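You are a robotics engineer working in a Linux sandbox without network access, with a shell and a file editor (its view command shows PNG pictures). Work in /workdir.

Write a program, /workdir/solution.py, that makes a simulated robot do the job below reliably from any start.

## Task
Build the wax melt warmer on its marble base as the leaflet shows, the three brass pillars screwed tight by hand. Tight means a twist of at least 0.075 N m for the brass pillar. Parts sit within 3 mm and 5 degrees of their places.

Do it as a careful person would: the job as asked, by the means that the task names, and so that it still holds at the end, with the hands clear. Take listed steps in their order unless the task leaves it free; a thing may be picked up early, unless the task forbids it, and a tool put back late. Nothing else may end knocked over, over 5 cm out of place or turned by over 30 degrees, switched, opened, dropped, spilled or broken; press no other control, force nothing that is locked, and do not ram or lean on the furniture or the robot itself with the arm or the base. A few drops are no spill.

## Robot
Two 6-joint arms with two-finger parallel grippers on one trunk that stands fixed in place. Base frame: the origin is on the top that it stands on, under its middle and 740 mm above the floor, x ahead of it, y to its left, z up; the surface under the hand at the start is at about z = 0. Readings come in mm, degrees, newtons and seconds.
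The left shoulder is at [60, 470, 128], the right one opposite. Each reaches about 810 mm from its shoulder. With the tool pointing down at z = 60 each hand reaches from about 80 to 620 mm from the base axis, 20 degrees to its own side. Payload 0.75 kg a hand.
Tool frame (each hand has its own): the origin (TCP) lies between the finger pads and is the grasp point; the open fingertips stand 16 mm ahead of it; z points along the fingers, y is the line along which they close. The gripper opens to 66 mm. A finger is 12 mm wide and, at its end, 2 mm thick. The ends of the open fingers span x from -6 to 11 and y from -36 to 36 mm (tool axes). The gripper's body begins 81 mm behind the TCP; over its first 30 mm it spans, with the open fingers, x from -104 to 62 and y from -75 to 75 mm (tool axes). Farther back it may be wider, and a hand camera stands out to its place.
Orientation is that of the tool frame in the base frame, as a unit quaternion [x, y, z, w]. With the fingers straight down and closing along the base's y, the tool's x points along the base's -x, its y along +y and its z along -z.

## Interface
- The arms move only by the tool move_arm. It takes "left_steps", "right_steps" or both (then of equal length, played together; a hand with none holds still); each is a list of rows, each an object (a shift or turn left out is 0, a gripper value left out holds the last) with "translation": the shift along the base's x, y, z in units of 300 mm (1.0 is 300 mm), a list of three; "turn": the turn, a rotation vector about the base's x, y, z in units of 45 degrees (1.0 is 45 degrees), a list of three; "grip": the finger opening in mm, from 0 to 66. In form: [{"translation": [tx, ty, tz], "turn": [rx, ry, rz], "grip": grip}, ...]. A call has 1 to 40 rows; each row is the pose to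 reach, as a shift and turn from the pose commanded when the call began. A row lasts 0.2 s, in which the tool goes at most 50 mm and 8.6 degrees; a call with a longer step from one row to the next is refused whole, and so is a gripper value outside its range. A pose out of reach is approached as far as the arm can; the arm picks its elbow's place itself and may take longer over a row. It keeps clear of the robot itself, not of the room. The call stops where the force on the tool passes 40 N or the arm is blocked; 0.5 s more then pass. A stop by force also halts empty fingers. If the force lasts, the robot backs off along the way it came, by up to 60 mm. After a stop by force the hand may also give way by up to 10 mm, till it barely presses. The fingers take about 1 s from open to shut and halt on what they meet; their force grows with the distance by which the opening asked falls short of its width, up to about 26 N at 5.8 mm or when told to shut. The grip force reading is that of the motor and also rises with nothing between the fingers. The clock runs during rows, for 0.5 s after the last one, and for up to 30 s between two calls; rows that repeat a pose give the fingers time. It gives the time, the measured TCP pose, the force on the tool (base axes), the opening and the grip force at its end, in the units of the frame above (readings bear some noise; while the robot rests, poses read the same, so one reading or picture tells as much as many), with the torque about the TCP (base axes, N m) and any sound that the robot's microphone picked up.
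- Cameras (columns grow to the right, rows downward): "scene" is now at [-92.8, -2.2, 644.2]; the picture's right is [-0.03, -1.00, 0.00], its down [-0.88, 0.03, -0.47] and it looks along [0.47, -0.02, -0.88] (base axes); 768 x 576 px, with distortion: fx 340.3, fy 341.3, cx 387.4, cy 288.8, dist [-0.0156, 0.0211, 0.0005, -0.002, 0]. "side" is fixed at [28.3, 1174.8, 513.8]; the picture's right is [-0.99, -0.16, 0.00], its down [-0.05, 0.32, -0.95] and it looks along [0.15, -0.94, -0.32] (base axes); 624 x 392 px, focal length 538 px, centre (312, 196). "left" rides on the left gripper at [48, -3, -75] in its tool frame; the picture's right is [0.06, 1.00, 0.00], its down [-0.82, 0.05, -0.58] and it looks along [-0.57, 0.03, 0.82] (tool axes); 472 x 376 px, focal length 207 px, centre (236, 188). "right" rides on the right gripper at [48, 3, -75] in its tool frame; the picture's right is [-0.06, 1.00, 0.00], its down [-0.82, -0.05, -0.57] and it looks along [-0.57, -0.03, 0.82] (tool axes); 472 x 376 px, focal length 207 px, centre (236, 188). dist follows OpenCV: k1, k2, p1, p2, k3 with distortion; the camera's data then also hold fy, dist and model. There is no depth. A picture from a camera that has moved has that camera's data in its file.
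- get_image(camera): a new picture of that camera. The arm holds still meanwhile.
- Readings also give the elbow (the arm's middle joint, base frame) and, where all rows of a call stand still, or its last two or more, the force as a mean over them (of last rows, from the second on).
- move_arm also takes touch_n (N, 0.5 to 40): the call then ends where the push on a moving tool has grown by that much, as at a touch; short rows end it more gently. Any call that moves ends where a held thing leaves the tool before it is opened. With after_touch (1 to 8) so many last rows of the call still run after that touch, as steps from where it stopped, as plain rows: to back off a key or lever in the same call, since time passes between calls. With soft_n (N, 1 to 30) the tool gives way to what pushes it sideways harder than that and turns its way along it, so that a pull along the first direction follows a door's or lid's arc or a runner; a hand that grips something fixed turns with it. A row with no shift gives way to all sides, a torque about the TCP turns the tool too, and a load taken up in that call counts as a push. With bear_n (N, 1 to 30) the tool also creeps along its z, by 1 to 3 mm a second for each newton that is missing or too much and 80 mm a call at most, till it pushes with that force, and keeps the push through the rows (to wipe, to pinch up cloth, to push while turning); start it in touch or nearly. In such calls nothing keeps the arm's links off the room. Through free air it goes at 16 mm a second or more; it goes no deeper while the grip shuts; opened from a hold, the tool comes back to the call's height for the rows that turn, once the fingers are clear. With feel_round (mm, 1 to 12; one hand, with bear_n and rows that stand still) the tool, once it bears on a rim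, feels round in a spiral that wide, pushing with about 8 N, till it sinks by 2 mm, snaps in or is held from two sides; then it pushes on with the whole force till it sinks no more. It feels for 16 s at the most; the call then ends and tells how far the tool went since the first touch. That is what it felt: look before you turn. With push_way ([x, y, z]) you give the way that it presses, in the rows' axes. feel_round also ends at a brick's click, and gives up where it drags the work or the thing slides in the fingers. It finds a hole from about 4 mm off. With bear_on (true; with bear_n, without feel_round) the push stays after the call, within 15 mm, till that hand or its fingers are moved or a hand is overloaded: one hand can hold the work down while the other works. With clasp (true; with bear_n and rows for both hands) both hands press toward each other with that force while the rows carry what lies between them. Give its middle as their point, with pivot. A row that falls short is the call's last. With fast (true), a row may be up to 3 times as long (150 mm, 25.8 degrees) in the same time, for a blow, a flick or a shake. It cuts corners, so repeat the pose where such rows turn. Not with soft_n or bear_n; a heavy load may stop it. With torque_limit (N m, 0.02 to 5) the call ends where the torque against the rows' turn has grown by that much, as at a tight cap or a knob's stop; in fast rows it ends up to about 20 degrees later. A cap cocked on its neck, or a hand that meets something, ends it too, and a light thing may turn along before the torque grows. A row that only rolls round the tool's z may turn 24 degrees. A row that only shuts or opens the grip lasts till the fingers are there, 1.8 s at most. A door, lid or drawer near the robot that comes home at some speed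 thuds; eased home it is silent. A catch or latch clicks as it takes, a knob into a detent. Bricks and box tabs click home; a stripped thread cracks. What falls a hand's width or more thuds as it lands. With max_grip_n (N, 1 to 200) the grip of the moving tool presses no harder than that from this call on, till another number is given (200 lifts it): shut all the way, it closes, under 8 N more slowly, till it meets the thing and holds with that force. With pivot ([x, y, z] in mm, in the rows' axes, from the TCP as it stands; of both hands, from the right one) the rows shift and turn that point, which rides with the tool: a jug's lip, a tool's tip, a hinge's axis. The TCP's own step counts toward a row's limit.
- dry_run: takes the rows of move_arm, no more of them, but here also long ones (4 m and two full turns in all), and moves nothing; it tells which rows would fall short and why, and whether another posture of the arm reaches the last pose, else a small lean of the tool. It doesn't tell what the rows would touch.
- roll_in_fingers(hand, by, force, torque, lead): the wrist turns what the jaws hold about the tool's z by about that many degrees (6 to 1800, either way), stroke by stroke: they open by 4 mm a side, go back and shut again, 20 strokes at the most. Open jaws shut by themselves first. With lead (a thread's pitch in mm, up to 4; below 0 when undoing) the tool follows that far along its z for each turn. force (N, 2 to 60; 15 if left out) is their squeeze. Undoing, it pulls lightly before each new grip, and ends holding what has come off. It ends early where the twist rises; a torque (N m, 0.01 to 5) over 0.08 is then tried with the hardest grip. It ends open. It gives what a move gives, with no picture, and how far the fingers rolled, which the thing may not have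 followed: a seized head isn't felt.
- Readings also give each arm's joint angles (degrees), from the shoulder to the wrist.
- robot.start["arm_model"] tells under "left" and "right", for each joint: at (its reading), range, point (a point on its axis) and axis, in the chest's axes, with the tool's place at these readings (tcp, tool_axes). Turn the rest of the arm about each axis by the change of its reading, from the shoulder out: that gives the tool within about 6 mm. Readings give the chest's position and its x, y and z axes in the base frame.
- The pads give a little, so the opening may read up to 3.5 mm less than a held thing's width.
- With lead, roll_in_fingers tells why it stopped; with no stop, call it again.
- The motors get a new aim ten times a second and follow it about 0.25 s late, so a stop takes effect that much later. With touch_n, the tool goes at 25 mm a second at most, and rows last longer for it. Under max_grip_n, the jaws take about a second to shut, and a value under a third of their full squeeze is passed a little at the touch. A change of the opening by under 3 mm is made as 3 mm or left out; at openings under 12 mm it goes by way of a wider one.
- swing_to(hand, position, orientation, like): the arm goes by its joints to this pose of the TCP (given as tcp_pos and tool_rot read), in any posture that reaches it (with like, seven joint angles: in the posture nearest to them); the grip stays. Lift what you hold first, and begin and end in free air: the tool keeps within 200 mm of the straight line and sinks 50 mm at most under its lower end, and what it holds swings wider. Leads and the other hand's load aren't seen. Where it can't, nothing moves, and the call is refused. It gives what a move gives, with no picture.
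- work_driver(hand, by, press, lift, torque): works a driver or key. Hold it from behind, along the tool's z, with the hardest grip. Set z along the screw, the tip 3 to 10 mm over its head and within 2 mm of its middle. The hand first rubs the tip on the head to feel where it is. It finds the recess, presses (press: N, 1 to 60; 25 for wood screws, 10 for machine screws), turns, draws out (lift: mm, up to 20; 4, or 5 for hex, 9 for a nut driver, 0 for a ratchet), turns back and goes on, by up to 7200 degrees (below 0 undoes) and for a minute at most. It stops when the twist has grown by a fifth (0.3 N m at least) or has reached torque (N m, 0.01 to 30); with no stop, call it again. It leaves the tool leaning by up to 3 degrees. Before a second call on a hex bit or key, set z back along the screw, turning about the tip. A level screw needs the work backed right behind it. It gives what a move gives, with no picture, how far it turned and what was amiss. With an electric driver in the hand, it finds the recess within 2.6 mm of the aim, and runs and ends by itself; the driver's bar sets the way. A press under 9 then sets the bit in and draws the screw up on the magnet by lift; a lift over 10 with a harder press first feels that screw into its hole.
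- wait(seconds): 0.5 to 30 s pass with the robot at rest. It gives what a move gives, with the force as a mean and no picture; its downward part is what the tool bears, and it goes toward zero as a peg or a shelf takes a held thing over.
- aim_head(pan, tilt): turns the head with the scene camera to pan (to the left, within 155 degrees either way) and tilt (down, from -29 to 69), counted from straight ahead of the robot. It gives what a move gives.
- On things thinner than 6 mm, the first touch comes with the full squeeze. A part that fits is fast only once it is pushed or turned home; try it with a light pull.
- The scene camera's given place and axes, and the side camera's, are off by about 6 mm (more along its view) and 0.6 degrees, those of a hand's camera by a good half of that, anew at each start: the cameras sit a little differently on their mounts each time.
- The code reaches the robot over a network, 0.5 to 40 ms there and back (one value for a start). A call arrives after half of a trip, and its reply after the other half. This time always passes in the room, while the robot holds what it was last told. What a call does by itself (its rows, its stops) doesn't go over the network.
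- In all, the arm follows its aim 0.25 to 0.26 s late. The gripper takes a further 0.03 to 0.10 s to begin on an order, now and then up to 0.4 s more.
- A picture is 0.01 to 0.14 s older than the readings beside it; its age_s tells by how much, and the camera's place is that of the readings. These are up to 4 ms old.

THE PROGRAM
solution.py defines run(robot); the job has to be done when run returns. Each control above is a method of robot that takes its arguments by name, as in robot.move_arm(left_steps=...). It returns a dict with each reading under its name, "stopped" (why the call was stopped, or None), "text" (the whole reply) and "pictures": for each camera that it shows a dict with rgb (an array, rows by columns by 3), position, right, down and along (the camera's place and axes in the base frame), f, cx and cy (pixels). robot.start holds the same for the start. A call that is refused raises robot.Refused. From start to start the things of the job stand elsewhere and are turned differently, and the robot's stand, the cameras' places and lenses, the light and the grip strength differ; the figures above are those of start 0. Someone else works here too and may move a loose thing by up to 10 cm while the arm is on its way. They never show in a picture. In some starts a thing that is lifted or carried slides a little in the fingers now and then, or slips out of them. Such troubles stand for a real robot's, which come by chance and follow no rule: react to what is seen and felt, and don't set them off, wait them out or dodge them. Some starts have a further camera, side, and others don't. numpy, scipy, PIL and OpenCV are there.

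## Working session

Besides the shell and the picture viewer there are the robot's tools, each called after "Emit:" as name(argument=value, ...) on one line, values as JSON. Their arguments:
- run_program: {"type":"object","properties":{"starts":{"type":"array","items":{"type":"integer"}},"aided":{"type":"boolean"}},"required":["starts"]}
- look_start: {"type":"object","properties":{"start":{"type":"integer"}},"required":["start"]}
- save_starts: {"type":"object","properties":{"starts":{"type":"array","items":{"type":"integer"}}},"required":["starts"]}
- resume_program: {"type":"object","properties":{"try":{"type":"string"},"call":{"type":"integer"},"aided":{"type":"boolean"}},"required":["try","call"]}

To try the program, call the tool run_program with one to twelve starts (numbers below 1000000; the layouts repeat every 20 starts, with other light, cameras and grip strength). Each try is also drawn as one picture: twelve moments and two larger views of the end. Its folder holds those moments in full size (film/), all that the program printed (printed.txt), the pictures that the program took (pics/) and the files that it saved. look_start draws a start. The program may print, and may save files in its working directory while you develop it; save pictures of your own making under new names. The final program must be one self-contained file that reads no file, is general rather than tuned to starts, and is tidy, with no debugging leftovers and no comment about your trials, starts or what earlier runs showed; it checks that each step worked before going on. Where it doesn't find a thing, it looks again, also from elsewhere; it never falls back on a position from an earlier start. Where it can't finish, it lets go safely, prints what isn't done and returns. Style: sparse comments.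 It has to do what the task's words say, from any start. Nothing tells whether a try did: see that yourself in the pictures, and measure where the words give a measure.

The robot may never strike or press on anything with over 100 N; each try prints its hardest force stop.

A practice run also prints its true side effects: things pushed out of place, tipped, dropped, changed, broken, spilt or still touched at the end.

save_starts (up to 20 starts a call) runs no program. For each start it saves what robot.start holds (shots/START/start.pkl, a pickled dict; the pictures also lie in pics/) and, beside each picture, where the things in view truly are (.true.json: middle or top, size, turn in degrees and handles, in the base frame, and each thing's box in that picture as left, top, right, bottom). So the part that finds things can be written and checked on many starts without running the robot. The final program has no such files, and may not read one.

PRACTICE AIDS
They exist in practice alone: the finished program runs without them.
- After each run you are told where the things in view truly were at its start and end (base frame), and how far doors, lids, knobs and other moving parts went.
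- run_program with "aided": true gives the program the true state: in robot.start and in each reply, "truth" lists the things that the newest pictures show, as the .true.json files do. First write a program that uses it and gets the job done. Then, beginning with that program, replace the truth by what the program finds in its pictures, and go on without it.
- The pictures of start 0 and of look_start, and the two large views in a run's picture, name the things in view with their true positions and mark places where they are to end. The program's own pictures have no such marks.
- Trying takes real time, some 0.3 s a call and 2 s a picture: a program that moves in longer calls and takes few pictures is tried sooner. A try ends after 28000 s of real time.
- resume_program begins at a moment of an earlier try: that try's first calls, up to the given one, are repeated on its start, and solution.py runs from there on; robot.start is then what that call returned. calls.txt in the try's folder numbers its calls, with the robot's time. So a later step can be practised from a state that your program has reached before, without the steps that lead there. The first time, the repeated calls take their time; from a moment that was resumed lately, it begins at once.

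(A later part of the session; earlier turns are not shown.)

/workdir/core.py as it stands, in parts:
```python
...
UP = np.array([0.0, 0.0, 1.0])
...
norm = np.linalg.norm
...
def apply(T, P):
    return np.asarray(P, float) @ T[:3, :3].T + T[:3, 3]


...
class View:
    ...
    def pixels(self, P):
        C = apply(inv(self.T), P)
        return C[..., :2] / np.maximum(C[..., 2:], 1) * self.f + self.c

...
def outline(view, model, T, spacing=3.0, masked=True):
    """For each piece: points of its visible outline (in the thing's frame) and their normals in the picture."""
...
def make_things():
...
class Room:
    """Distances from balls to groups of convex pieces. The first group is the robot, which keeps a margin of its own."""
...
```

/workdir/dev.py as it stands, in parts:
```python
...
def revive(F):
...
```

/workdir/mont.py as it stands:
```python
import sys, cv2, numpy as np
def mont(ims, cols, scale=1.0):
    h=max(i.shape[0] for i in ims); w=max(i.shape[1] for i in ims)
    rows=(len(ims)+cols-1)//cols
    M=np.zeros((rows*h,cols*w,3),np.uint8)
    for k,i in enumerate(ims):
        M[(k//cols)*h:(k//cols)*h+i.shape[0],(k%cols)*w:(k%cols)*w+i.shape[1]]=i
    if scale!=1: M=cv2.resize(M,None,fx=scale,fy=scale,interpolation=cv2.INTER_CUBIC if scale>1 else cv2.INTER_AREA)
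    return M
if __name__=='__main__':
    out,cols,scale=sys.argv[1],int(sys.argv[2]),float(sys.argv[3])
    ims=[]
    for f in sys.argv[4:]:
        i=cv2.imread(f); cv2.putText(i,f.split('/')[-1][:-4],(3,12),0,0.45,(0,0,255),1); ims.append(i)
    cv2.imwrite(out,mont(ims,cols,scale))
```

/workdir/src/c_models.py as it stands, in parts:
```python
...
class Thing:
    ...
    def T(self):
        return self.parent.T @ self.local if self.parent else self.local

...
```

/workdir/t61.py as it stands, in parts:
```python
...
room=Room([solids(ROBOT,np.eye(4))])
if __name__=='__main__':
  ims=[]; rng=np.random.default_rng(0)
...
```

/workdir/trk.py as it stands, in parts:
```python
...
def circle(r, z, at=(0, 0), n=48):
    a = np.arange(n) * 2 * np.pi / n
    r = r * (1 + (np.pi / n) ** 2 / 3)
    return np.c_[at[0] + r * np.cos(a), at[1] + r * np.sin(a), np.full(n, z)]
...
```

Emit:
run_program(starts=[1,2,4], aided=true)

```text
start 1: the program ran to its end; ended at 2061 s after 837 calls; force stops 0; side effects: none; picture: runs/036_start1/film.png
truly, at the start (base frame, mm): marble warmer base middle [342.0, 120.0, 15.0], turned -88.0 degrees; teal tealight holder middle [336.0, 390.0, 13.0], turned -98.0 degrees; red night light middle [228.0, 211.0, 11.0], turned 175.0 degrees; amber pane middle [306.0, 280.0, 48.0], turned -95.0 degrees; amber pane middle [356.0, 275.0, 48.0], turned -95.0 degrees; amber pane middle [406.0, 271.0, 48.0], turned -95.0 degrees; black top plate middle [402.0, -145.0, 9.0], turned 56.0 degrees; white melt dish middle [484.0, 114.0, 11.0], turned 124.0 degrees; purple wax melt middle [489.0, 210.0, 10.0], turned -167.0 degrees; brass pillar middle [376.0, 8.0, 59.0], turned -98.0 degrees; brass pillar middle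 [425.0, 1.0, 59.0], turned -98.0 degrees; brass pillar middle [475.0, -6.0, 59.0], turned -98.0 degrees; pillar block middle [425.0, 1.0, 11.0], turned -98.0 degrees; pane stand middle [356.0, 275.0, 12.0], turned -95.0 degrees; medium mould tube middle [373.0, -280.0, 40.0], turned -90.0 degrees; wide mould tube middle [278.0, -280.0, 31.0], turned -90.0 degrees
truly, at the end (base frame, mm): marble warmer base middle [341.0, 128.0, 15.0], turned -92.0 degrees; teal tealight holder middle [341.0, 128.0, 31.0], turned 20.0 degrees; red night light middle [341.0, 127.0, 48.0], turned -137.0 degrees; amber pane middle [359.0, 92.0, 56.0], turned 28.0 degrees; amber pane middle [302.0, 129.0, 56.0], turned -92.0 degrees; amber pane middle [362.0, 162.0, 56.0], turned -32.0 degrees; black top plate middle [341.0, 127.0, 122.0], turned 28.0 degrees; white melt dish middle [342.0, 127.0, 135.0], turned -179.0 degrees; purple wax melt middle [343.0, 127.0, 145.0], turned -133.0 degrees; brass pillar middle [311.0, 81.0, 71.0], turned -92.0 degrees; brass pillar middle [397.0, 126.0, 71.0], turned -107.0 degrees; brass pillar middle [315.0, 177.0, 71.0], turned -107.0 degrees; yellow mould foot middle [278.0, -370.0, 10.0], turned -90.0 degrees; red mould foot middle [373.0, -370.0, 10.0], turned -90.0 degrees; wide mould tube middle [278.0, -280.0, 31.0], turned -90.0 degrees; medium mould tube middle [373.0, -280.0, 40.0], turned -90.0 degrees
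   0.   45.1]
  EXAM 9 light 0.28 [241.   2.   8.] tilt 0 [(array([ 2., -0.,  3.]), 0)]
  FOUND night light [240.8   2.1   0. ] None
  SLID t1151 c496 f141 amber pane [ 2.4 -0.5  5.2  0.4  0.  -0.1]
DROP plate [ 398. -130.  152.] to go 255 tilt 0
  SOUND t1251 c539 f168 {'heard': 'thud'}
  TROUBLE t1260 c543 f168 the top plate has left the fingers 0.0 [337.1 121.7 167.5]
  EXAM 10 plate 0.49 [ 400. -131.    6.] tilt 0 [(array([1., 1., 3.]), 0)]
  FOUND top plate [ 399.9 -131.4    0. ] None
  TROUBLE t1305 c558 f175 the top plate has moved 65.9 [ 393.2 -129.    55.3]
DROP dish [357. 126. 155.] to go 17 tilt 0
  TROUBLE t1378 c595 f193 the melt dish has left the fingers 0.0 [341.1 128.8 177. ]
  EXAM 11 dish 0.39 [358. 125. 139.] tilt 0 [(array([1., 1., 2.]), 0)]
  EXAM 12 dish 0.43 [358. 124. 140.] tilt 3 [(array([1., 2., 1.]), 0)]
  RIGHT 10 l tilts 0 0
  EXAM 13 dish 0.46 [202.  -1.  11.] tilt 0 [(array([ 1.,  1., -0.]), 0)]
  FOUND melt dish [202.3  -0.8   0. ] None
DROP wax [355. 134. 173.] to go 17 tilt 0
  TROUBLE t1559 c667 f209 the wax melt has left the fingers 0.0 [340.6 124.4 185.2]
  EXAM 14 melt 0.24 [334. 123. 151.] tilt 92 [(array([ 1., -0.,  0.]), 87)]
  EXAM 15 melt 0.22 [334. 123. 151.] tilt 90 [(array([ 1., -0.,  0.]), 87)]
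  EXAM 16 melt 0.03 [363. 142. 171.] tilt 126 [(array([-28., -19., -20.]), 87)]
  EXAM 17 melt 0.13 [342. 126. 158.] tilt 34 [(array([-7., -3., -7.]), 87)]
  EXAM 18 melt 0.06 [332. 116. 158.] tilt 79 [(array([ 3.,  7., -7.]), 87)]
  EXAM 19 melt 0.22 [333. 122. 150.] tilt 87 [(array([2., 1., 1.]), 87)]
  RIGHT 47 l tilts 50 40
  EXAM 20 melt 0.32 [156.   0.  12.] tilt 0 [(array([ 2.,  1., -2.]), 0)]
  FOUND wax melt [155.9   0.1   0. ] None
DROP wax [329.  95. 200.] to go 24 tilt 34
  TROUBLE t1828 c753 f212 the wax melt has left the fingers 0.0 [339.1 126.1 185.4]
  EXAM 21 melt 0.27 [352.  74. 134.] tilt 83 [(array([2., 1., 0.]), 87)]
  EXAM 22 melt 0.27 [352.  74. 134.] tilt 83 [(array([ 2.,  1., -0.]), 87)]
  RIGHT 29 r tilts 50 29
  TROUBLE t1900 c778 f212 stopped in row 6 (right hand): the held thing left the tool; the commanded pose is now the measured one 16.8 [356.8  64.2 198.7]
  EXAM 23 melt 0.28 [357.  71. 129.] tilt 71 [(array([ 0., -1., -1.]), 0)]
  EXAM 24 melt 0.30 [355.  70. 129.] tilt 4 [(array([ 2., -0., -1.]), 0)]
  RIGHT 11 l tilts 0 0
  EXAM 25 melt 0.31 [202.   0.  12.] tilt 0 [(array([ 2.,  1., -2.]), 0)]
  FOUND wax melt [202.3   0.1   0. ] None
0.61 0.39 0.66 0.38 0.56 0.37 [1121, 1120, 1118]

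start 2: the program ran to its end; ended at 2100 s after 842 calls; force stops 13, the hardest at 51 N; side effects: none; picture: runs/036_start2/film.png
truly, at the start (base frame, mm): marble warmer base middle [360.0, -58.0, 15.0], turned -178.0 degrees; teal tealight holder middle [195.0, 305.0, 13.0], turned -130.0 degrees; red night light middle [417.0, 195.0, 11.0], turned -94.0 degrees; amber pane middle [235.0, 109.0, 48.0], turned -101.0 degrees; amber pane middle [284.0, 99.0, 48.0], turned -101.0 degrees; amber pane middle [333.0, 90.0, 48.0], turned -101.0 degrees; black top plate middle [291.0, -355.0, 9.0], turned -83.0 degrees; white melt dish middle [459.0, -275.0, 11.0], turned 163.0 degrees; purple wax melt middle [467.0, 287.0, 10.0], turned 132.0 degrees; brass pillar middle [284.0, -172.0, 59.0], turned -96.0 degrees; brass pillar middle [333.0, -177.0, 59.0], turned -96.0 degrees; brass pillar middle [383.0, -182.0, 59.0], turned -96.0 degrees; pane stand middle [284.0, 99.0, 12.0], turned -101.0 degrees; medium mould tube middle [373.0, -480.0, 40.0], turned -90.0 degrees; slim mould tube middle [468.0, -480.0, 50.0], turned -90.0 degrees; wide mould tube middle [278.0, -480.0, 31.0], turned -90.0 degrees
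truly, at the end (base frame, mm): marble warmer base middle [354.0, -68.0, 15.0], turned 179.0 degrees; teal tealight holder middle [354.0, -68.0, 31.0], turned -155.0 degrees; red night light middle [354.0, -68.0, 48.0], turned -106.0 degrees; amber pane middle [321.0, -87.0, 56.0], turned -61.0 degrees; amber pane middle [387.0, -88.0, 56.0], turned -121.0 degrees; amber pane middle [354.0, -29.0, 56.0], turned -1.0 degrees; black top plate middle [354.0, -68.0, 122.0], turned -61.0 degrees; white melt dish middle [354.0, -69.0, 135.0], turned 145.0 degrees; purple wax melt middle [306.0, -443.0, 16.0], turned 47.0 degrees; brass pillar middle [403.0, -41.0, 71.0], turned -91.0 degrees; brass pillar middle [353.0, -124.0, 71.0], turned -91.0 degrees; brass pillar middle [306.0, -40.0, 71.0], turned -61.0 degrees; wide mould tube middle [275.0, -491.0, 31.0], turned -96.0 degrees; medium mould tube middle [400.0, -473.0, 40.0], turned -71.0 degrees; yellow mould foot middle [278.0, -570.0, 10.0], turned -90.0 degrees; slim mould tube middle [468.0, -480.0, 50.0], turned -90.0 degrees
y([-2.,  1., -2.]), 87)]
  EXAM 17 melt 0.33 [ 308. -444.   17.] tilt 90 [(array([-2.,  1., -1.]), 87)]
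  RIGHT 50 r tilts 40 50
  TROUBLE t1756 c738 f217 stopped in row 5 (right hand): the force on the tool passed its limit at 47 N (the readings are from after the 50.9 [ 316.8 -438.9   69.8]
  EXAM 18 melt 0.33 [ 308. -444.   17.] tilt 90 [(array([-2.,  1., -1.]), 87)]
  EXAM 19 melt 0.33 [ 308. -444.   17.] tilt 90 [(array([-2.,  1., -1.]), 87)]
  RIGHT 51 r tilts 50 40
  TROUBLE t1835 c759 f217 stopped in row 5 (right hand): the force on the tool passed its limit at 48 N (the readings are from after the 50.9 [ 314.9 -439.9   73.9]
  EXAM 20 melt 0.32 [ 308. -444.   18.] tilt 90 [(array([-2.,  1., -2.]), 87)]
  RIGHT 61 r tilts 30 40
  TROUBLE t1883 c773 f217 stopped in row 5 (right hand): the force on the tool passed its limit at 49 N (the readings are from after the 50.9 [ 314.3 -438.8   73.7]
  EXAM 21 melt 0.33 [ 309. -444.   18.] tilt 90 [(array([-3.,  1., -2.]), 87)]
  RIGHT 71 r tilts 14 50
  TROUBLE t1924 c786 f217 stopped in row 5 (right hand): the force on the tool passed its limit at 49 N (the readings are from after the 50.9 [ 315.7 -441.4   67.4]
  EXAM 22 melt 0.33 [ 309. -444.   17.] tilt 90 [(array([-3.,  1., -1.]), 87)]
  RIGHT 75 r tilts 40 50
  TROUBLE t1963 c799 f217 stopped in row 5 (right hand): the force on the tool passed its limit at 46 N (the readings are from after the 50.9 [ 317.5 -440.8   68.9]
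  EXAM 23 melt 0.33 [ 309. -444.   17.] tilt 90 [(array([-3.,  1., -1.]), 87)]
  RIGHT 86 r tilts 30 40
  TROUBLE t2011 c813 f217 stopped in row 5 (right hand): the force on the tool passed its limit at 45 N (the readings are from after the 50.9 [ 316.5 -436.6   72.5]
  EXAM 24 melt 0.33 [ 309. -444.   17.] tilt 90 [(array([-3.,  1., -1.]), 87)]
  RIGHT 96 r tilts 14 50
  TROUBLE t2053 c826 f217 stopped in row 5 (right hand): the force on the tool passed its limit at 49 N (the readings are from after the 50.9 [ 316.3 -442.3   65.6]
  EXAM 25 melt 0.33 [ 309. -444.   17.] tilt 90 [(array([-3.,  1., -1.]), 87)]
  RIGHT 100 r tilts 40 50
  TROUBLE t2092 c839 f217 stopped in row 6 (right hand): the force on the tool passed its limit at 46 N (the readings are from after the 50.9 [ 317.6 -439.5   68. ]
FAILURE the wax melt in the dish stopped in row 6 (right hand): the force on the tool passed its limit at 46 N (the readings are from after the stop); the commanded pose is now the measured one
0.55 0.31 0.66 0.37 0.61 0.34 [1097, 1096, 1094]

start 4: the program ran to its end; ended at 473 s after 157 calls; force stops 0; side effects: none; picture: runs/036_start4/film.png
truly, at the start (base frame, mm): marble warmer base middle [403.0, 93.0, 15.0], turned -92.0 degrees; teal tealight holder middle [440.0, 366.0, 13.0], turned 49.0 degrees; red night light middle [133.0, 355.0, 11.0], turned -93.0 degrees; amber pane middle [296.0, 247.0, 48.0], turned -95.0 degrees; amber pane middle [346.0, 242.0, 48.0], turned -95.0 degrees; amber pane middle [395.0, 238.0, 48.0], turned -95.0 degrees; black top plate middle [359.0, -193.0, 9.0], turned -178.0 degrees; white melt dish middle [238.0, 92.0, 11.0], turned 15.0 degrees; purple wax melt middle [513.0, 330.0, 10.0], turned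 -10.0 degrees; brass pillar middle [358.0, -75.0, 59.0], turned -91.0 degrees; brass pillar middle [408.0, -76.0, 59.0], turned -91.0 degrees; brass pillar middle [458.0, -77.0, 59.0], turned -91.0 degrees; pane stand middle [346.0, 242.0, 12.0], turned -95.0 degrees; pillar block middle [408.0, -76.0, 11.0], turned -91.0 degrees; medium mould tube middle [373.0, -330.0, 40.0], turned -90.0 degrees; wide mould tube middle [278.0, -330.0, 31.0], turned -90.0 degrees
truly, at the end (base frame, mm): marble warmer base middle [403.0, 93.0, 15.0], turned -92.0 degrees; teal tealight holder middle [403.0, 93.0, 31.0], turned 24.0 degrees; red night light middle [396.0, 100.0, 55.0], turned -66.0 degrees; amber pane middle [296.0, 247.0, 48.0], turned -95.0 degrees; amber pane middle [346.0, 242.0, 48.0], turned -95.0 degrees; amber pane middle [395.0, 238.0, 48.0], turned -95.0 degrees; black top plate middle [359.0, -193.0, 9.0], turned -178.0 degrees; white melt dish middle [238.0, 92.0, 11.0], turned 15.0 degrees; purple wax melt middle [513.0, 330.0, 10.0], turned -10.0 degrees; brass pillar middle [358.0, -75.0, 59.0], turned -91.0 degrees; brass pillar middle [408.0, -76.0, 59.0], turned -91.0 degrees; brass pillar middle [458.0, -77.0, 59.0], turned -91.0 degrees; yellow mould foot middle [278.0, -420.0, 10.0], turned -90.0 degrees; red mould foot middle [373.0, -420.0, 10.0], turned -90.0 degrees; wide mould tube middle [278.0, -330.0, 31.0], turned -90.0 degrees; medium mould tube middle [373.0, -330.0, 40.0], turned -90.0 degrees
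DROP holder [456. 291. 113.] to go 206 tilt 0
  SOUND t120 c42 f26 {'heard': 'thud'}
  TROUBLE t128 c46 f26 the teal holder has left the fingers 0.0 [414.1  86.3  70.8]
  EXAM 0 holder 0.31 [455. 287.  11.] tilt 0 [(array([-8.,  6.,  2.]), 0)]
  EXAM 1 holder 0.32 [455. 288.  12.] tilt 0 [(array([-8.,  5.,  1.]), 0)]
  FOUND teal holder [454.9 288.4   0. ] None
DROP holder [432. 110. 138.] to go 34 tilt 33
  SOUND t208 c71 f29 {'heard': 'thud'}
  TROUBLE t215 c75 f29 the teal holder has left the fingers 0.0 [415.1  85.6  76.8]
  EXAM 2 holder 0.31 [410.  98.  40.] tilt 83 [(array([-9.,  2.,  2.]), 90)]
  RIGHT 47 l tilts 29 50
  EXAM 3 holder 0.35 [195. -91.  12.] tilt 0 [(array([-8.,  7.,  1.]), 180)]
  FOUND teal holder [195.5 -90.8   0. ] None
DROP light [404.  97. 115.] to go 8 tilt 0
  TROUBLE t396 c139 f47 the night light has left the fingers 0.0 [414.8  89.3  90.3]
  EXAM 4 light 0.27 [402.  99.  52.] tilt 9 [(array([-6.,  1.,  3.]), 0)]
  EXAM 5 light 0.27 [407.  92.  10.] tilt 180 [(array([-11.,   8.,  45.]), 0)]
FAILURE the night light in the holder the fallen night light cannot be stood up
 []
```

```bash
cd /workdir && for s in 1 2; do grep "DROP\|EXAM\|RIGHT\|TROUBLE" runs/036_start$s/printed.txt | grep -v "left the fingers" | sed 's/array//' | cut -c1-110 | head -$((s==1?19:33)); done; cat > t63.py <<'EOF'
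from dev import *
import gzip,sys
TH=make_things(); N={t.name:t for t in TH.values()}
def exams(pat='runs/*/exams.pkl.gz'):
    out=[]
    for f in sorted(glob.glob(pat)):
        for i,e in enumerate(pickle.load(gzip.open(f))):
            e['views']=[x['view'] for x in revive(e['views'])]; r=Room.__new__(Room); r.__dict__.update(e['room']); e['room']=r
            e['id']=f.split('/')[1].replace('start','')+':%d'%i; e['thing']=N[e['name']]; out.append(e)
    return out
def tiles(e,T=None,model=None,w=150):
    ims=[]; T=e['T'] if T is None else T
    for v in e['views']:
        th=e['thing']; u=v.pixels(apply(T,UP*th.height/2)); r=th.size*1.6*207/norm(v.T[:3,3]-T[:3,3]); k=w/2/r
        M=np.array([[-k,0,w/2+k*u[0]],[0,-k,w/2+k*u[1]]]); im=cv2.warpAffine(np.ascontiguousarray(v.rgb[...,::-1]),M,(w,w),flags=cv2.INTER_CUBIC)
        if model:
            for p,P,n in outline(v,model,T,4,False):
                for q in v.pixels(apply(T,P)): cv2.circle(im,tuple((M@np.r_[q,1]).round().astype(int).tolist()),0,(0,0,255),-1)
        ims.append(im)
    cv2.putText(ims[0],e['id'][4:]+' %s'%[t['tilt'] for t in e['truth']],(2,11),0,0.4,(0,0,255),1)
    return ims
if __name__=='__main__':
    E=[e for e in exams() if sys.argv[1] in e['name']]
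    cv2.imwrite('v/a.png',mont([im for e in E for im in tiles(e,model=e['thing'].body)],9,1))
EOF
python3 t63.py holder
```

```text
DROP holder [365. 153. 142.] to go 49 tilt 43
  EXAM 0 holder 0.36 [370. 136.  40.] tilt 14 [(([ 2., -0.,  2.]), 18)]
  RIGHT 16 l tilts 14 0
  EXAM 1 holder 0.36 [199.  41.  12.] tilt 0 [(([3., 0., 1.]), 0)]
  TROUBLE t239 c83 f29 stopped in row 14 (left hand): the held thing left the tool; the commanded pose is now 
  EXAM 2 holder 0.36 [274.  70.  23.] tilt 44 [(([3., 0., 2.]), 43)]
  RIGHT 13 r tilts 29 14
  EXAM 3 holder 0.37 [199. -45.  13.] tilt 0 [(([2., 0., 0.]), 0)]
DROP light [298. 143. 103.] to go 60 tilt 40
  EXAM 4 light 0.32 [299. 136.  39.] tilt 4 [(([2., 1., 2.]), 0)]
  RIGHT 10 l tilts 0 0
  EXAM 5 light 0.28 [242.   0.   9.] tilt 0 [(([ 1., -0.,  2.]), 0)]
DROP light [332. 106.  76.] to go 15 tilt 0
  EXAM 6 light 0.32 [333. 106.  53.] tilt 3 [(([1., 0., 2.]), 0)]
  EXAM 7 light 0.32 [333. 107.  52.] tilt 4 [(([ 1., -1.,  3.]), 0)]
  RIGHT 14 l tilts 0 0
  EXAM 8 light 0.27 [240.   2.   9.] tilt 0 [(([2., 1., 2.]), 0)]
  TROUBLE t693 c237 f51 stopped in row 8 (left hand): the held thing left the tool; the commanded pose is now 
  EXAM 9 light 0.28 [241.   2.   8.] tilt 0 [(([ 2., -0.,  3.]), 0)]
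DROP holder [368. -41. 137.] to go 30 tilt 39
  EXAM 0 holder 0.35 [366. -48.  34.] tilt 12 [(([-3., -2.,  2.]), 13)]
  RIGHT 32 r tilts 14 0
  EXAM 1 holder 0.37 [199. -40.  11.] tilt 0 [(([-3., -0.,  2.]), 0)]
DROP holder [280. -41.  52.] to go 86 tilt 0
  EXAM 2 holder 0.33 [280. -41.  22.] tilt 37 [(([-3., -1.,  1.]), 34)]
  RIGHT 17 r tilts 0 40
  EXAM 3 holder 0.37 [ 161. -122.   11.] tilt 0 [(([-4., -0.,  2.]), 0)]
DROP light [390. -22.  99.] to go 49 tilt 32
  EXAM 4 light 0.35 [397. -31.  36.] tilt 30 [(([-3., -1.,  2.]), 34)]
  RIGHT 73 r tilts 29 0
  EXAM 5 light 0.28 [201. -43.   8.] tilt 0 [(([-4.,  2.,  3.]), 0)]
DROP light [328. -49.  74.] to go 37 tilt 0
  EXAM 6 light 0.29 [325. -48.  44.] tilt 27 [(([-4., -1.,  3.]), 26)]
  RIGHT 15 r tilts 0 29
  EXAM 7 light 0.28 [ 159. -123.    8.] tilt 0 [(([-4.,  1.,  3.]), 0)]
  TROUBLE t1146 c521 f167 the top plate has moved 66.0 [ 292.3 -344.5   58.1]
DROP plate [ 328. -294.  155.] to go 227 tilt 0
  EXAM 8 plate 0.50 [ 330. -295.    8.] tilt 0 [(([-5.,  1.,  1.]), 0)]
  EXAM 9 plate 0.48 [ 330. -295.    8.] tilt 0 [(([-5.,  1.,  1.]), 0)]
  TROUBLE t1260 c560 f181 the top plate has moved 65.7 [ 332.8 -294.4   59.1]
DROP dish [368. -78. 151.] to go 13 tilt 0
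  EXAM 10 dish 0.36 [368. -78. 140.] tilt 0 [(([-3., -1.,  1.]), 0)]
  EXAM 11 dish 0.44 [368. -79. 141.] tilt 3 [(([-3., -0.,  0.]), 0)]
  RIGHT 13 r tilts 0 0
  EXAM 12 dish 0.45 [ 160. -160.   11.] tilt 0 [(([-4.,  0., -0.]), 0)]
DROP wax [388. -50. 197.] to go 37 tilt 31
  TROUBLE t1530 c674 f217 stopped in row 29 (right hand): the force on the tool passed its limit at 40 N (the 
  TROUBLE t1545 c679 f217 stopped in row 28 (right hand): the force on the tool passed its limit at 45 N (the 
  TROUBLE t1561 c684 f217 stopped in row 29 (right hand): the force on the tool passed its limit at 42 N (the 
  EXAM 13 melt 0.31 [ 306. -445.   17.] tilt 90 [(([-2., -0., -1.]), 87)]
  RIGHT 25 r tilts 40 50
  TROUBLE t1602 c697 f217 stopped in row 5 (right hand): the force on the tool passed its limit at 51 N (the r
```

View /workdir/v/a.png

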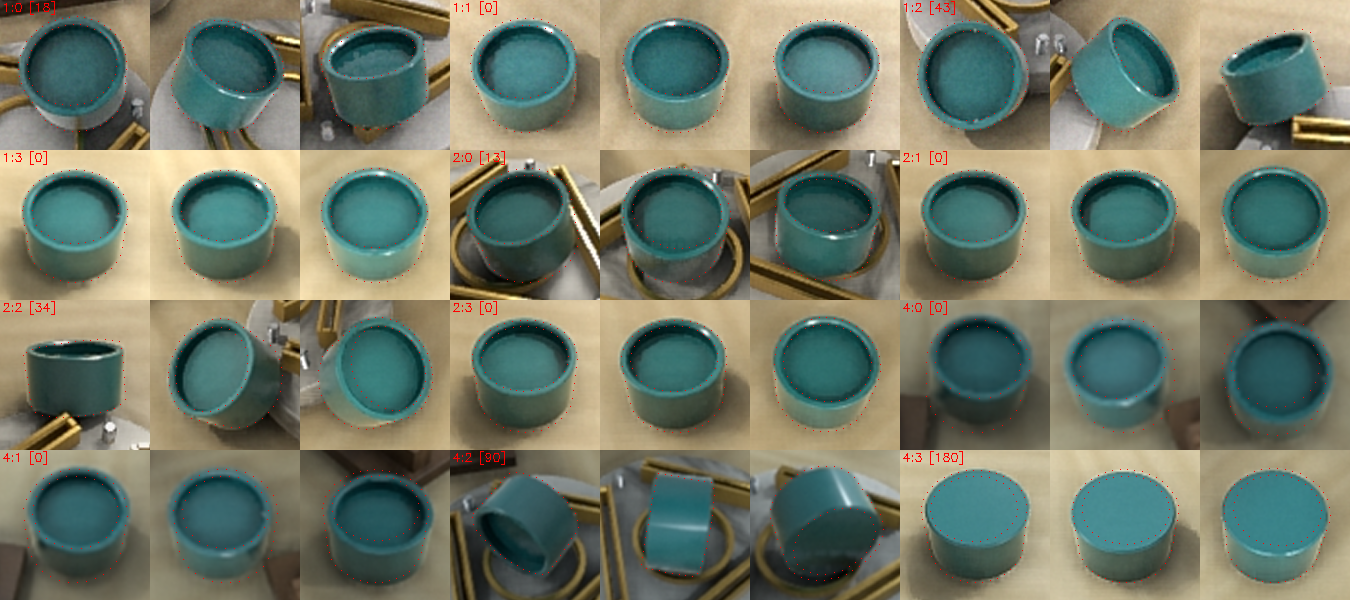

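```bash
cd /workdir; ls; wc -l src/*.py; cat build.sh; cat src/a_kin.py src/b_vision.py
```

```text
base_fit.pkl
build.sh
core.py
dbg.py
dev.py
e1.py
e10.py
e11.py
e12.py
e2.py
e3.py
e4.py
e5.py
e6.py
e7.py
e8.py
e9.py
ed.py
exp_flip.py
geo.py
geo_base.py
geo_fing.py
kinfit.py
log.txt
mont.py
old
panes.pkl
pics
round.pkl
runs
shots
solution.py
src
src_v1
start0
t1.py
t10.py
t11.py
t12.py
t13.py
t14.py
t15.py
t16.py
t17.py
t18.py
t19.py
t2.py
t20.py
t21.py
t22.py
t23.py
t24.py
t25.py
t26.py
t27.py
t28.py
t29.py
t3.py
t30.py
t31.py
t32.py
t33.py
t34.py
t35.py
t36.py
t37.py
t38.py
t39.py
t4.py
t40.py
t41.py
t42.py
t43.py
t44.py
t45.py
t46.py
t47.py
t48.py
t49.py
t5.py
t50.py
t51.py
t52.py
t53.py
t54.py
t55.py
t56.py
t57.py
t58.py
t59.py
t6.py
t60.py
t61.py
t62.py
t63.py
t7.py
t8.py
t9.py
trk.py
v
v1.py
x49.py
xdrop.py
  107 src/a_kin.py
  213 src/b_vision.py
  114 src/c_models.py
  214 src/d_arm.py
  109 src/e_scene.py
  795 src/f_job.py
 1552 total
#!/bin/sh
cd /workdir
cat src/*.py > core.py
cat core.py "$@" > solution.py
import copy
import itertools
from contextlib import suppress

import cv2
import numpy as np
from scipy.ndimage import map_coordinates
from scipy.optimize import least_squares
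from scipy.spatial import ConvexHull
from scipy.spatial.transform import Rotation

# Lengths are in mm, angles in degrees, poses are 4x4 matrices in the robot's base frame.

UP = np.array([0.0, 0.0, 1.0])
DOWN = np.diag([-1.0, 1.0, -1.0])
UPPER, FORE, HAND, CRANK = 305.85, 300.0, 199.7, 11.23
REACH, INWARD = 599.0, 75.0
norm = np.linalg.norm


def rot(v):
    return cv2.Rodrigues(np.radians(np.array(v, float)))[0]


def rotvec(R):
    v = np.array([R[2, 1] - R[1, 2], R[0, 2] - R[2, 0], R[1, 0] - R[0, 1]]) / 2
    if np.trace(R) < -0.9:
        return Rotation.from_matrix(R).as_rotvec(degrees=True)
    return v * heading([(np.trace(R) - 1) / 2, norm(v)]) / max(norm(v), 1e-15)


def rz(a):
    return rot([0, 0, a])


def ry(a):
    return rot([0, a, 0])


def pose(R, p):
    T = np.eye(4)
    T[:3, :3], T[:3, 3] = R, p
    return T


def flat(x, y, z=0.0, yaw=0.0):
    return pose(rz(yaw), [x, y, z])


def inv(T):
    return pose(T[:3, :3].T, -T[:3, :3].T @ T[:3, 3])


def apply(T, P):
    return np.asarray(P, float) @ T[:3, :3].T + T[:3, 3]


def gap(A, B):
    """Shift and turn, in base axes, that take pose A to pose B."""
    return np.r_[B[:3, 3] - A[:3, 3], rotvec(B[:3, :3] @ A[:3, :3].T)]


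def nudge(T, d):
    return pose(rot(d[3:6]) @ T[:3, :3], T[:3, 3] + d[:3])


def raised(T, dz):
    return flat(0, 0, dz) @ T


def wrap(a, period=360.0):
    return (a + period / 2) % period - period / 2


def heading(v):
    return np.degrees(np.arctan2(v[1], v[0]))


def lean(T):
    return np.degrees(np.arccos(min(1.0, abs(T[2, 2]))))


def fk(shoulder, q):
    A = rz(q[0])
    p = shoulder + A @ ry(q[1] + CRANK)[:, 2] * UPPER
    A = A @ ry(q[1] + q[2])
    p = p + A[:, 2] * FORE
    A = A @ rz(q[3]) @ ry(q[4]) @ rz(q[5])
    return pose(A, p + A[:, 2] * HAND)


def stretch(shoulder, T):
    return norm(T[:3, 3] - T[:3, 2] * HAND - shoulder)


def ik(shoulder, T):
    w = T[:3, 3] - T[:3, 2] * HAND - shoulder
    bend = np.arccos(np.clip((w @ w - UPPER ** 2 - FORE ** 2) / (2 * UPPER * FORE), -1, 0.98))
    lift = heading([UPPER + FORE * np.cos(bend), FORE * np.sin(bend)])
    q0, q1, q2 = heading(w), heading([w[2], norm(w[:2])]) - lift - CRANK, np.degrees(bend) + CRANK
    W = (rz(q0) @ ry(q1 + q2)).T @ T[:3, :3]
    return np.array([q0, q1, q2, heading(W[:, 2]), heading([W[2, 2], norm(W[:2, 2])]), heading([-W[2, 0], W[2, 1]])])


def jacobian(shoulder, q):
    T = fk(shoulder, q)
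    return np.array([gap(T, fk(shoulder, q + d)) for d in np.eye(6) * 0.02]).T / 0.02


# ---- Vision: outlines of known shapes are fitted to colour edges ----

# Weights of red, green and blue (each over the brightness) and of the log brightness.
TINTS = dict(brass=(0, 1, -1, 0), marble=(0, -1, 1, 0), teal=(-1, 1.3, -0.3, 0), red=(1, -1, 0, 0),
             purple=(0.3, -1, 0.7, 0), amber=(1, -1.6, 0.6, 0.1), wood=(1, -1, 0, -0.4),
             black=(0, 0, 0, -0.6), white=(-0.5, -0.7, 1.2, 0), china=(-0.5, -0.7, 1.2, 0.3), any=(-0.5, -0.7, 1.2, 0.5))


class View:
    def __init__(self, picture, T=None):
        self.rgb = np.asarray(picture["rgb"])
        self.f = np.array([picture["f"], picture.get("fy", picture["f"])])
        self.c = np.array([picture["cx"], picture["cy"]]) - 0.5
        if picture.get("dist") is not None:
            K = np.array([[self.f[0], 0, self.c[0]], [0, self.f[1], self.c[1]], [0, 0, 1]])
            self.rgb = cv2.undistort(self.rgb, K, np.array(picture["dist"], float))
        axes = np.array([picture["right"], picture["down"], picture["along"]]).T
        self.T = pose(rot(rotvec(axes)), picture["position"]) if T is None else T
        self.solids = []
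        self.maps = {}

    def tint(self, name, blur=0.0):
        """How much each pixel has of a tint. The tint "hole" is its difference from what lies around it."""
        if (name, blur) not in self.maps:
            x = cv2.GaussianBlur(self.rgb.astype(np.float32), (0, 0), 0.6)
            if blur:
                m = cv2.GaussianBlur(self.tint(name), (0, 0), blur)
            elif name == "hole":
                d = np.log((x + 12) / (cv2.medianBlur(self.rgb, 31) + np.float32(12)))
                m = np.minimum(np.hypot(d.mean(2), 2 * (d[..., 0] - d[..., 2])), 0.35)
            else:
                y = x.mean(2) + 12
                m = x @ np.float32(TINTS[name][:3]) / y + np.log(y) * TINTS[name][3]
            self.maps[name, blur] = m
        return self.maps[name, blur]

    def relief(self, P):
        """How sharply the brightness changes at these points."""
        logs = np.log(cv2.GaussianBlur(self.rgb.astype(np.float32), (0, 0), 0.8).mean(2) + 12)
        return sample(np.hypot(*np.gradient(logs)) ** 0.5, self.pixels(P))

    def pixels(self, P):
        C = apply(inv(self.T), P)
        return C[..., :2] / np.maximum(C[..., 2:], 1) * self.f + self.c

    def framed(self, uv):
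        return ((uv > 3) & (uv < np.array(self.rgb.shape[1::-1]) - 4)).all(-1)

    def hidden(self, P, solids, tint=None):
        """Which points lie behind one of these (piece, pose) pairs, or before one of this tint."""
        out = np.zeros(len(P), bool)
        clear = 1 - 2.5 / norm(P - self.T[:3, 3], axis=1)
        for piece, T in solids:
            W = inv(T)
            eye = apply(W, self.T[:3, 3])
            rate = (apply(W, P) - eye) @ piece.planes[:, :3].T
            t = (piece.halo - piece.planes @ np.r_[eye, 1]) / np.where(rate == 0, 1e-9, rate)
            enter = np.where(rate < 0, t, 0).max(1)
            out |= enter < np.minimum(np.where(rate >= 0, t, 9).min(1), 9 if tint and piece.tint == tint else clear)
        return out


class Piece:
    """The convex hull of some points. Its outline counts in a range of heights, and where it lies within another's."""

    def __init__(self, points, tint=None, sign=1, solid=True, heights=(-1e9, 1e9), within=None, halo=0.5):
        self.P, self.tint, self.sign, self.within, self.halo = points, tint, sign, within, halo
        self.heights = np.array(heights)
        self.planes = np.unique(ConvexHull(points).equations.round(4), axis=0) if solid else None

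    def at(self, T):
        piece = copy.copy(self)
        piece.P, piece.heights = apply(T, self.P), self.heights + T[2, 3]
        piece.within = None if self.within is None else apply(T, self.within)
        piece.planes = None if self.planes is None else self.planes @ inv(T)
        return piece


def lathe(*profile, at=(0, 0), n=48):
    a = np.arange(n) * 2 * np.pi / n
    unit = np.c_[np.cos(a), np.sin(a)] * (1 + (np.pi / n) ** 2 / 3)
    return np.vstack([np.c_[unit * r + at, np.full(n, z)] for r, z in profile])


def box(xs, ys, zs):
    return np.array([[x, y, z] for x in xs for y in ys for z in zs], float)


def solids(model, T):
    return [(piece, T) for piece in model if piece.planes is not None]


def sample(image, uv):
    return map_coordinates(image, [uv[..., 1].ravel(), uv[..., 0].ravel()], order=1, mode="nearest").reshape(uv.shape[:-1])


def silhouette(view, P):
    uv = view.pixels(P)
    k = cv2.convexHull(uv.astype(np.float32), returnPoints=False)[:, 0]
    side = np.roll(uv[k], -1, 0) - uv[k]
    length = norm(side, axis=1) + 1e-9
    return k, uv[k], length, side[:, ::-1] * [1, -1] / length[:, None]


def outline(view, model, T, spacing=3.0, masked=True):
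    """For each piece: points of its visible outline (in the thing's frame) and their normals in the picture."""
    out = []
    for piece in model:
        if not piece.tint:
            continue
        world = apply(T, piece.P)
        k, _, length, normal = silhouette(view, world)
        ends = np.r_[0, np.cumsum(length)]
        along = np.arange(spacing / 2, ends[-1], max(spacing, ends[-1] / 800))
        i = np.searchsorted(ends, along) - 1
        depth = np.maximum(apply(inv(view.T), world[k])[:, 2], 1)
        a = (along - ends[i]) / length[i]
        a = (a * depth[i] / (a * depth[i] + (1 - a) * np.roll(depth, -1)[i]))[:, None]
        P = piece.P[k[i]] * (1 - a) + piece.P[np.roll(k, -1)[i]] * a
        world = apply(T, P)
        uv = view.pixels(world)
        ok = (P[:, 2] > piece.heights[0]) & (P[:, 2] < piece.heights[1])
        others = [s for s in solids(model, T) if s[0] is not piece] + (view.solids if masked else [])
        ok[ok] = ~view.hidden(world[ok], others, piece.planes is not None and piece.tint)
        if masked:
            ok &= view.framed(uv)
        if piece.within is not None:
            _, corner, _, out_of = silhouette(view, apply(T, piece.within))
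            ok &= (uv @ out_of.T - (corner * out_of).sum(1)).max(1) < 0
        if ok.any():
            out.append((piece, P[ok], normal[i[ok]] * piece.sign))
    return out


def edges(view, tint, uv, normal, reach):
    """Offset along each normal, and strength, of the nearest fall in this tint within each point's reach."""
    t = np.arange(-np.ceil(reach.max()) - 1.5, np.ceil(reach.max()) + 1.6, 0.5)
    line = uv[:, None] + t[:, None] * normal[:, None]
    across = (normal[:, ::-1] * [1, -1])[:, None]
    profile = sum(sample(view.tint(tint), line + s * across) for s in (-1, 0, 1)) / 3
    fall = profile[:, :-4] - profile[:, 4:]
    before, here, after, t = fall[:, :-2], fall[:, 1:-1], fall[:, 2:], t[3:-3]
    far = abs(t) / reach[:, None]
    peaks = np.where((here >= before) & (here > after) & (far <= 1), np.maximum(here, 0), 0)
    best = np.arange(len(uv)), np.argmax(np.sqrt(peaks) * (1 - 0.5 * far ** 2), 1)
    a, b, c = before[best], here[best], after[best]
    return t[best[1]] + 0.25 * np.clip((a - c) / np.minimum(a - 2 * b + c, -1e-6), -1, 1), peaks[best]


def match(view, model, T, shifts, blur, count):
    """How well the outline lies on edges, for each shift of T. Starting from a high count favours long outlines."""
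    total = np.zeros(len(shifts))
    for piece, P, normal in outline(view, model, T, 5, masked=False):
        uv = view.pixels(apply(T, P) + shifts[:, None])
        m = view.tint(piece.tint, blur)
        fall = sample(m, uv - normal * blur) - sample(m, uv + normal * blur)
        fall = abs(fall) if piece.tint == "any" else fall
        total += (np.maximum(fall / (abs(fall) + 0.08), -0.4) * view.framed(uv)).sum(1)
        count += len(P)
    return total / count


def best_match(views, model, poses, shifts, blur, count=1):
    """The best score among all shifts of these poses, and where it is reached."""
    scores = np.array([np.mean([match(view, model, T, shifts, blur, count) for view in views], 0) for T in poses])
    i, k = np.unravel_index(scores.argmax(), scores.shape)
    return scores[i, k], flat(*shifts[k]) @ poses[i]


def grid(radius, step, heights=(0,)):
    g = np.arange(-round(radius / step), round(radius / step) + 1) * step
    return np.array([[x, y, z] for x in g for y in g for z in heights if np.hypot(x, y) <= radius + step / 2])


def search(view, model, T, radius, step, yaws=(0,), blur=1.5):
    return best_match([view], model, [nudge(T, [0, 0, 0, 0, 0, yaw]) for yaw in yaws], grid(radius, step), blur)


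def fit(view, model, T, sigma, reaches=(6, 4, 3, 2, 2), frame=None):
    """Refine a pose whose doubt in a frame is sigma. Gives it, the share of the outline that matches, and the count."""
    x, prior = np.zeros(7), np.diag(np.r_[sigma, 0.3] ** -2.0)
    frame = T if frame is None else frame
    local = inv(frame) @ T

    def moved(x):
        return frame @ pose(rot(x[3:6]), x[:3]) @ local

    for widest in reaches:
        parts = outline(view, model, moved(x))
        if not parts:
            return T, 0.0, 0
        P, normal = (np.concatenate([part[i] for part in parts]) for i in (1, 2))
        tints = np.concatenate([[piece.tint] * len(points) for piece, points, _ in parts])

        def across(x):
            return (view.pixels(apply(moved(x), P)) * normal).sum(1) + x[6]

        J = np.array([across(x + d) - across(x) for d in np.eye(7) * 0.02]).T / 0.02
        doubt = norm(J[:, :6] * sigma, axis=1)
        reach = np.maximum(2, widest * doubt / doubt.max())
        uv, offset, strength = view.pixels(apply(moved(x), P)), np.zeros(len(P)), np.zeros(len(P))
        for tint in set(tints):
            k = tints == tint
            offset[k], strength[k] = edges(view, tint, uv[k], normal[k], reach[k])
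        target = across(x) - x[6] + offset
        for tolerance in (0.5, 0.35, 0.25):
            miss = across(x) - target
            weight = np.clip(strength / 0.1, 0, 1) * (strength > 0.03) / (1 + (miss / (tolerance * reach)) ** 2) ** 2
            x = x - np.linalg.solve(J.T @ (J * weight[:, None]) + prior, J.T @ (weight * miss) + prior @ x)
    good = (strength > 0.03) & (abs(across(x) - target) < 1.2)
    return moved(x), good.mean(), good.sum()
```

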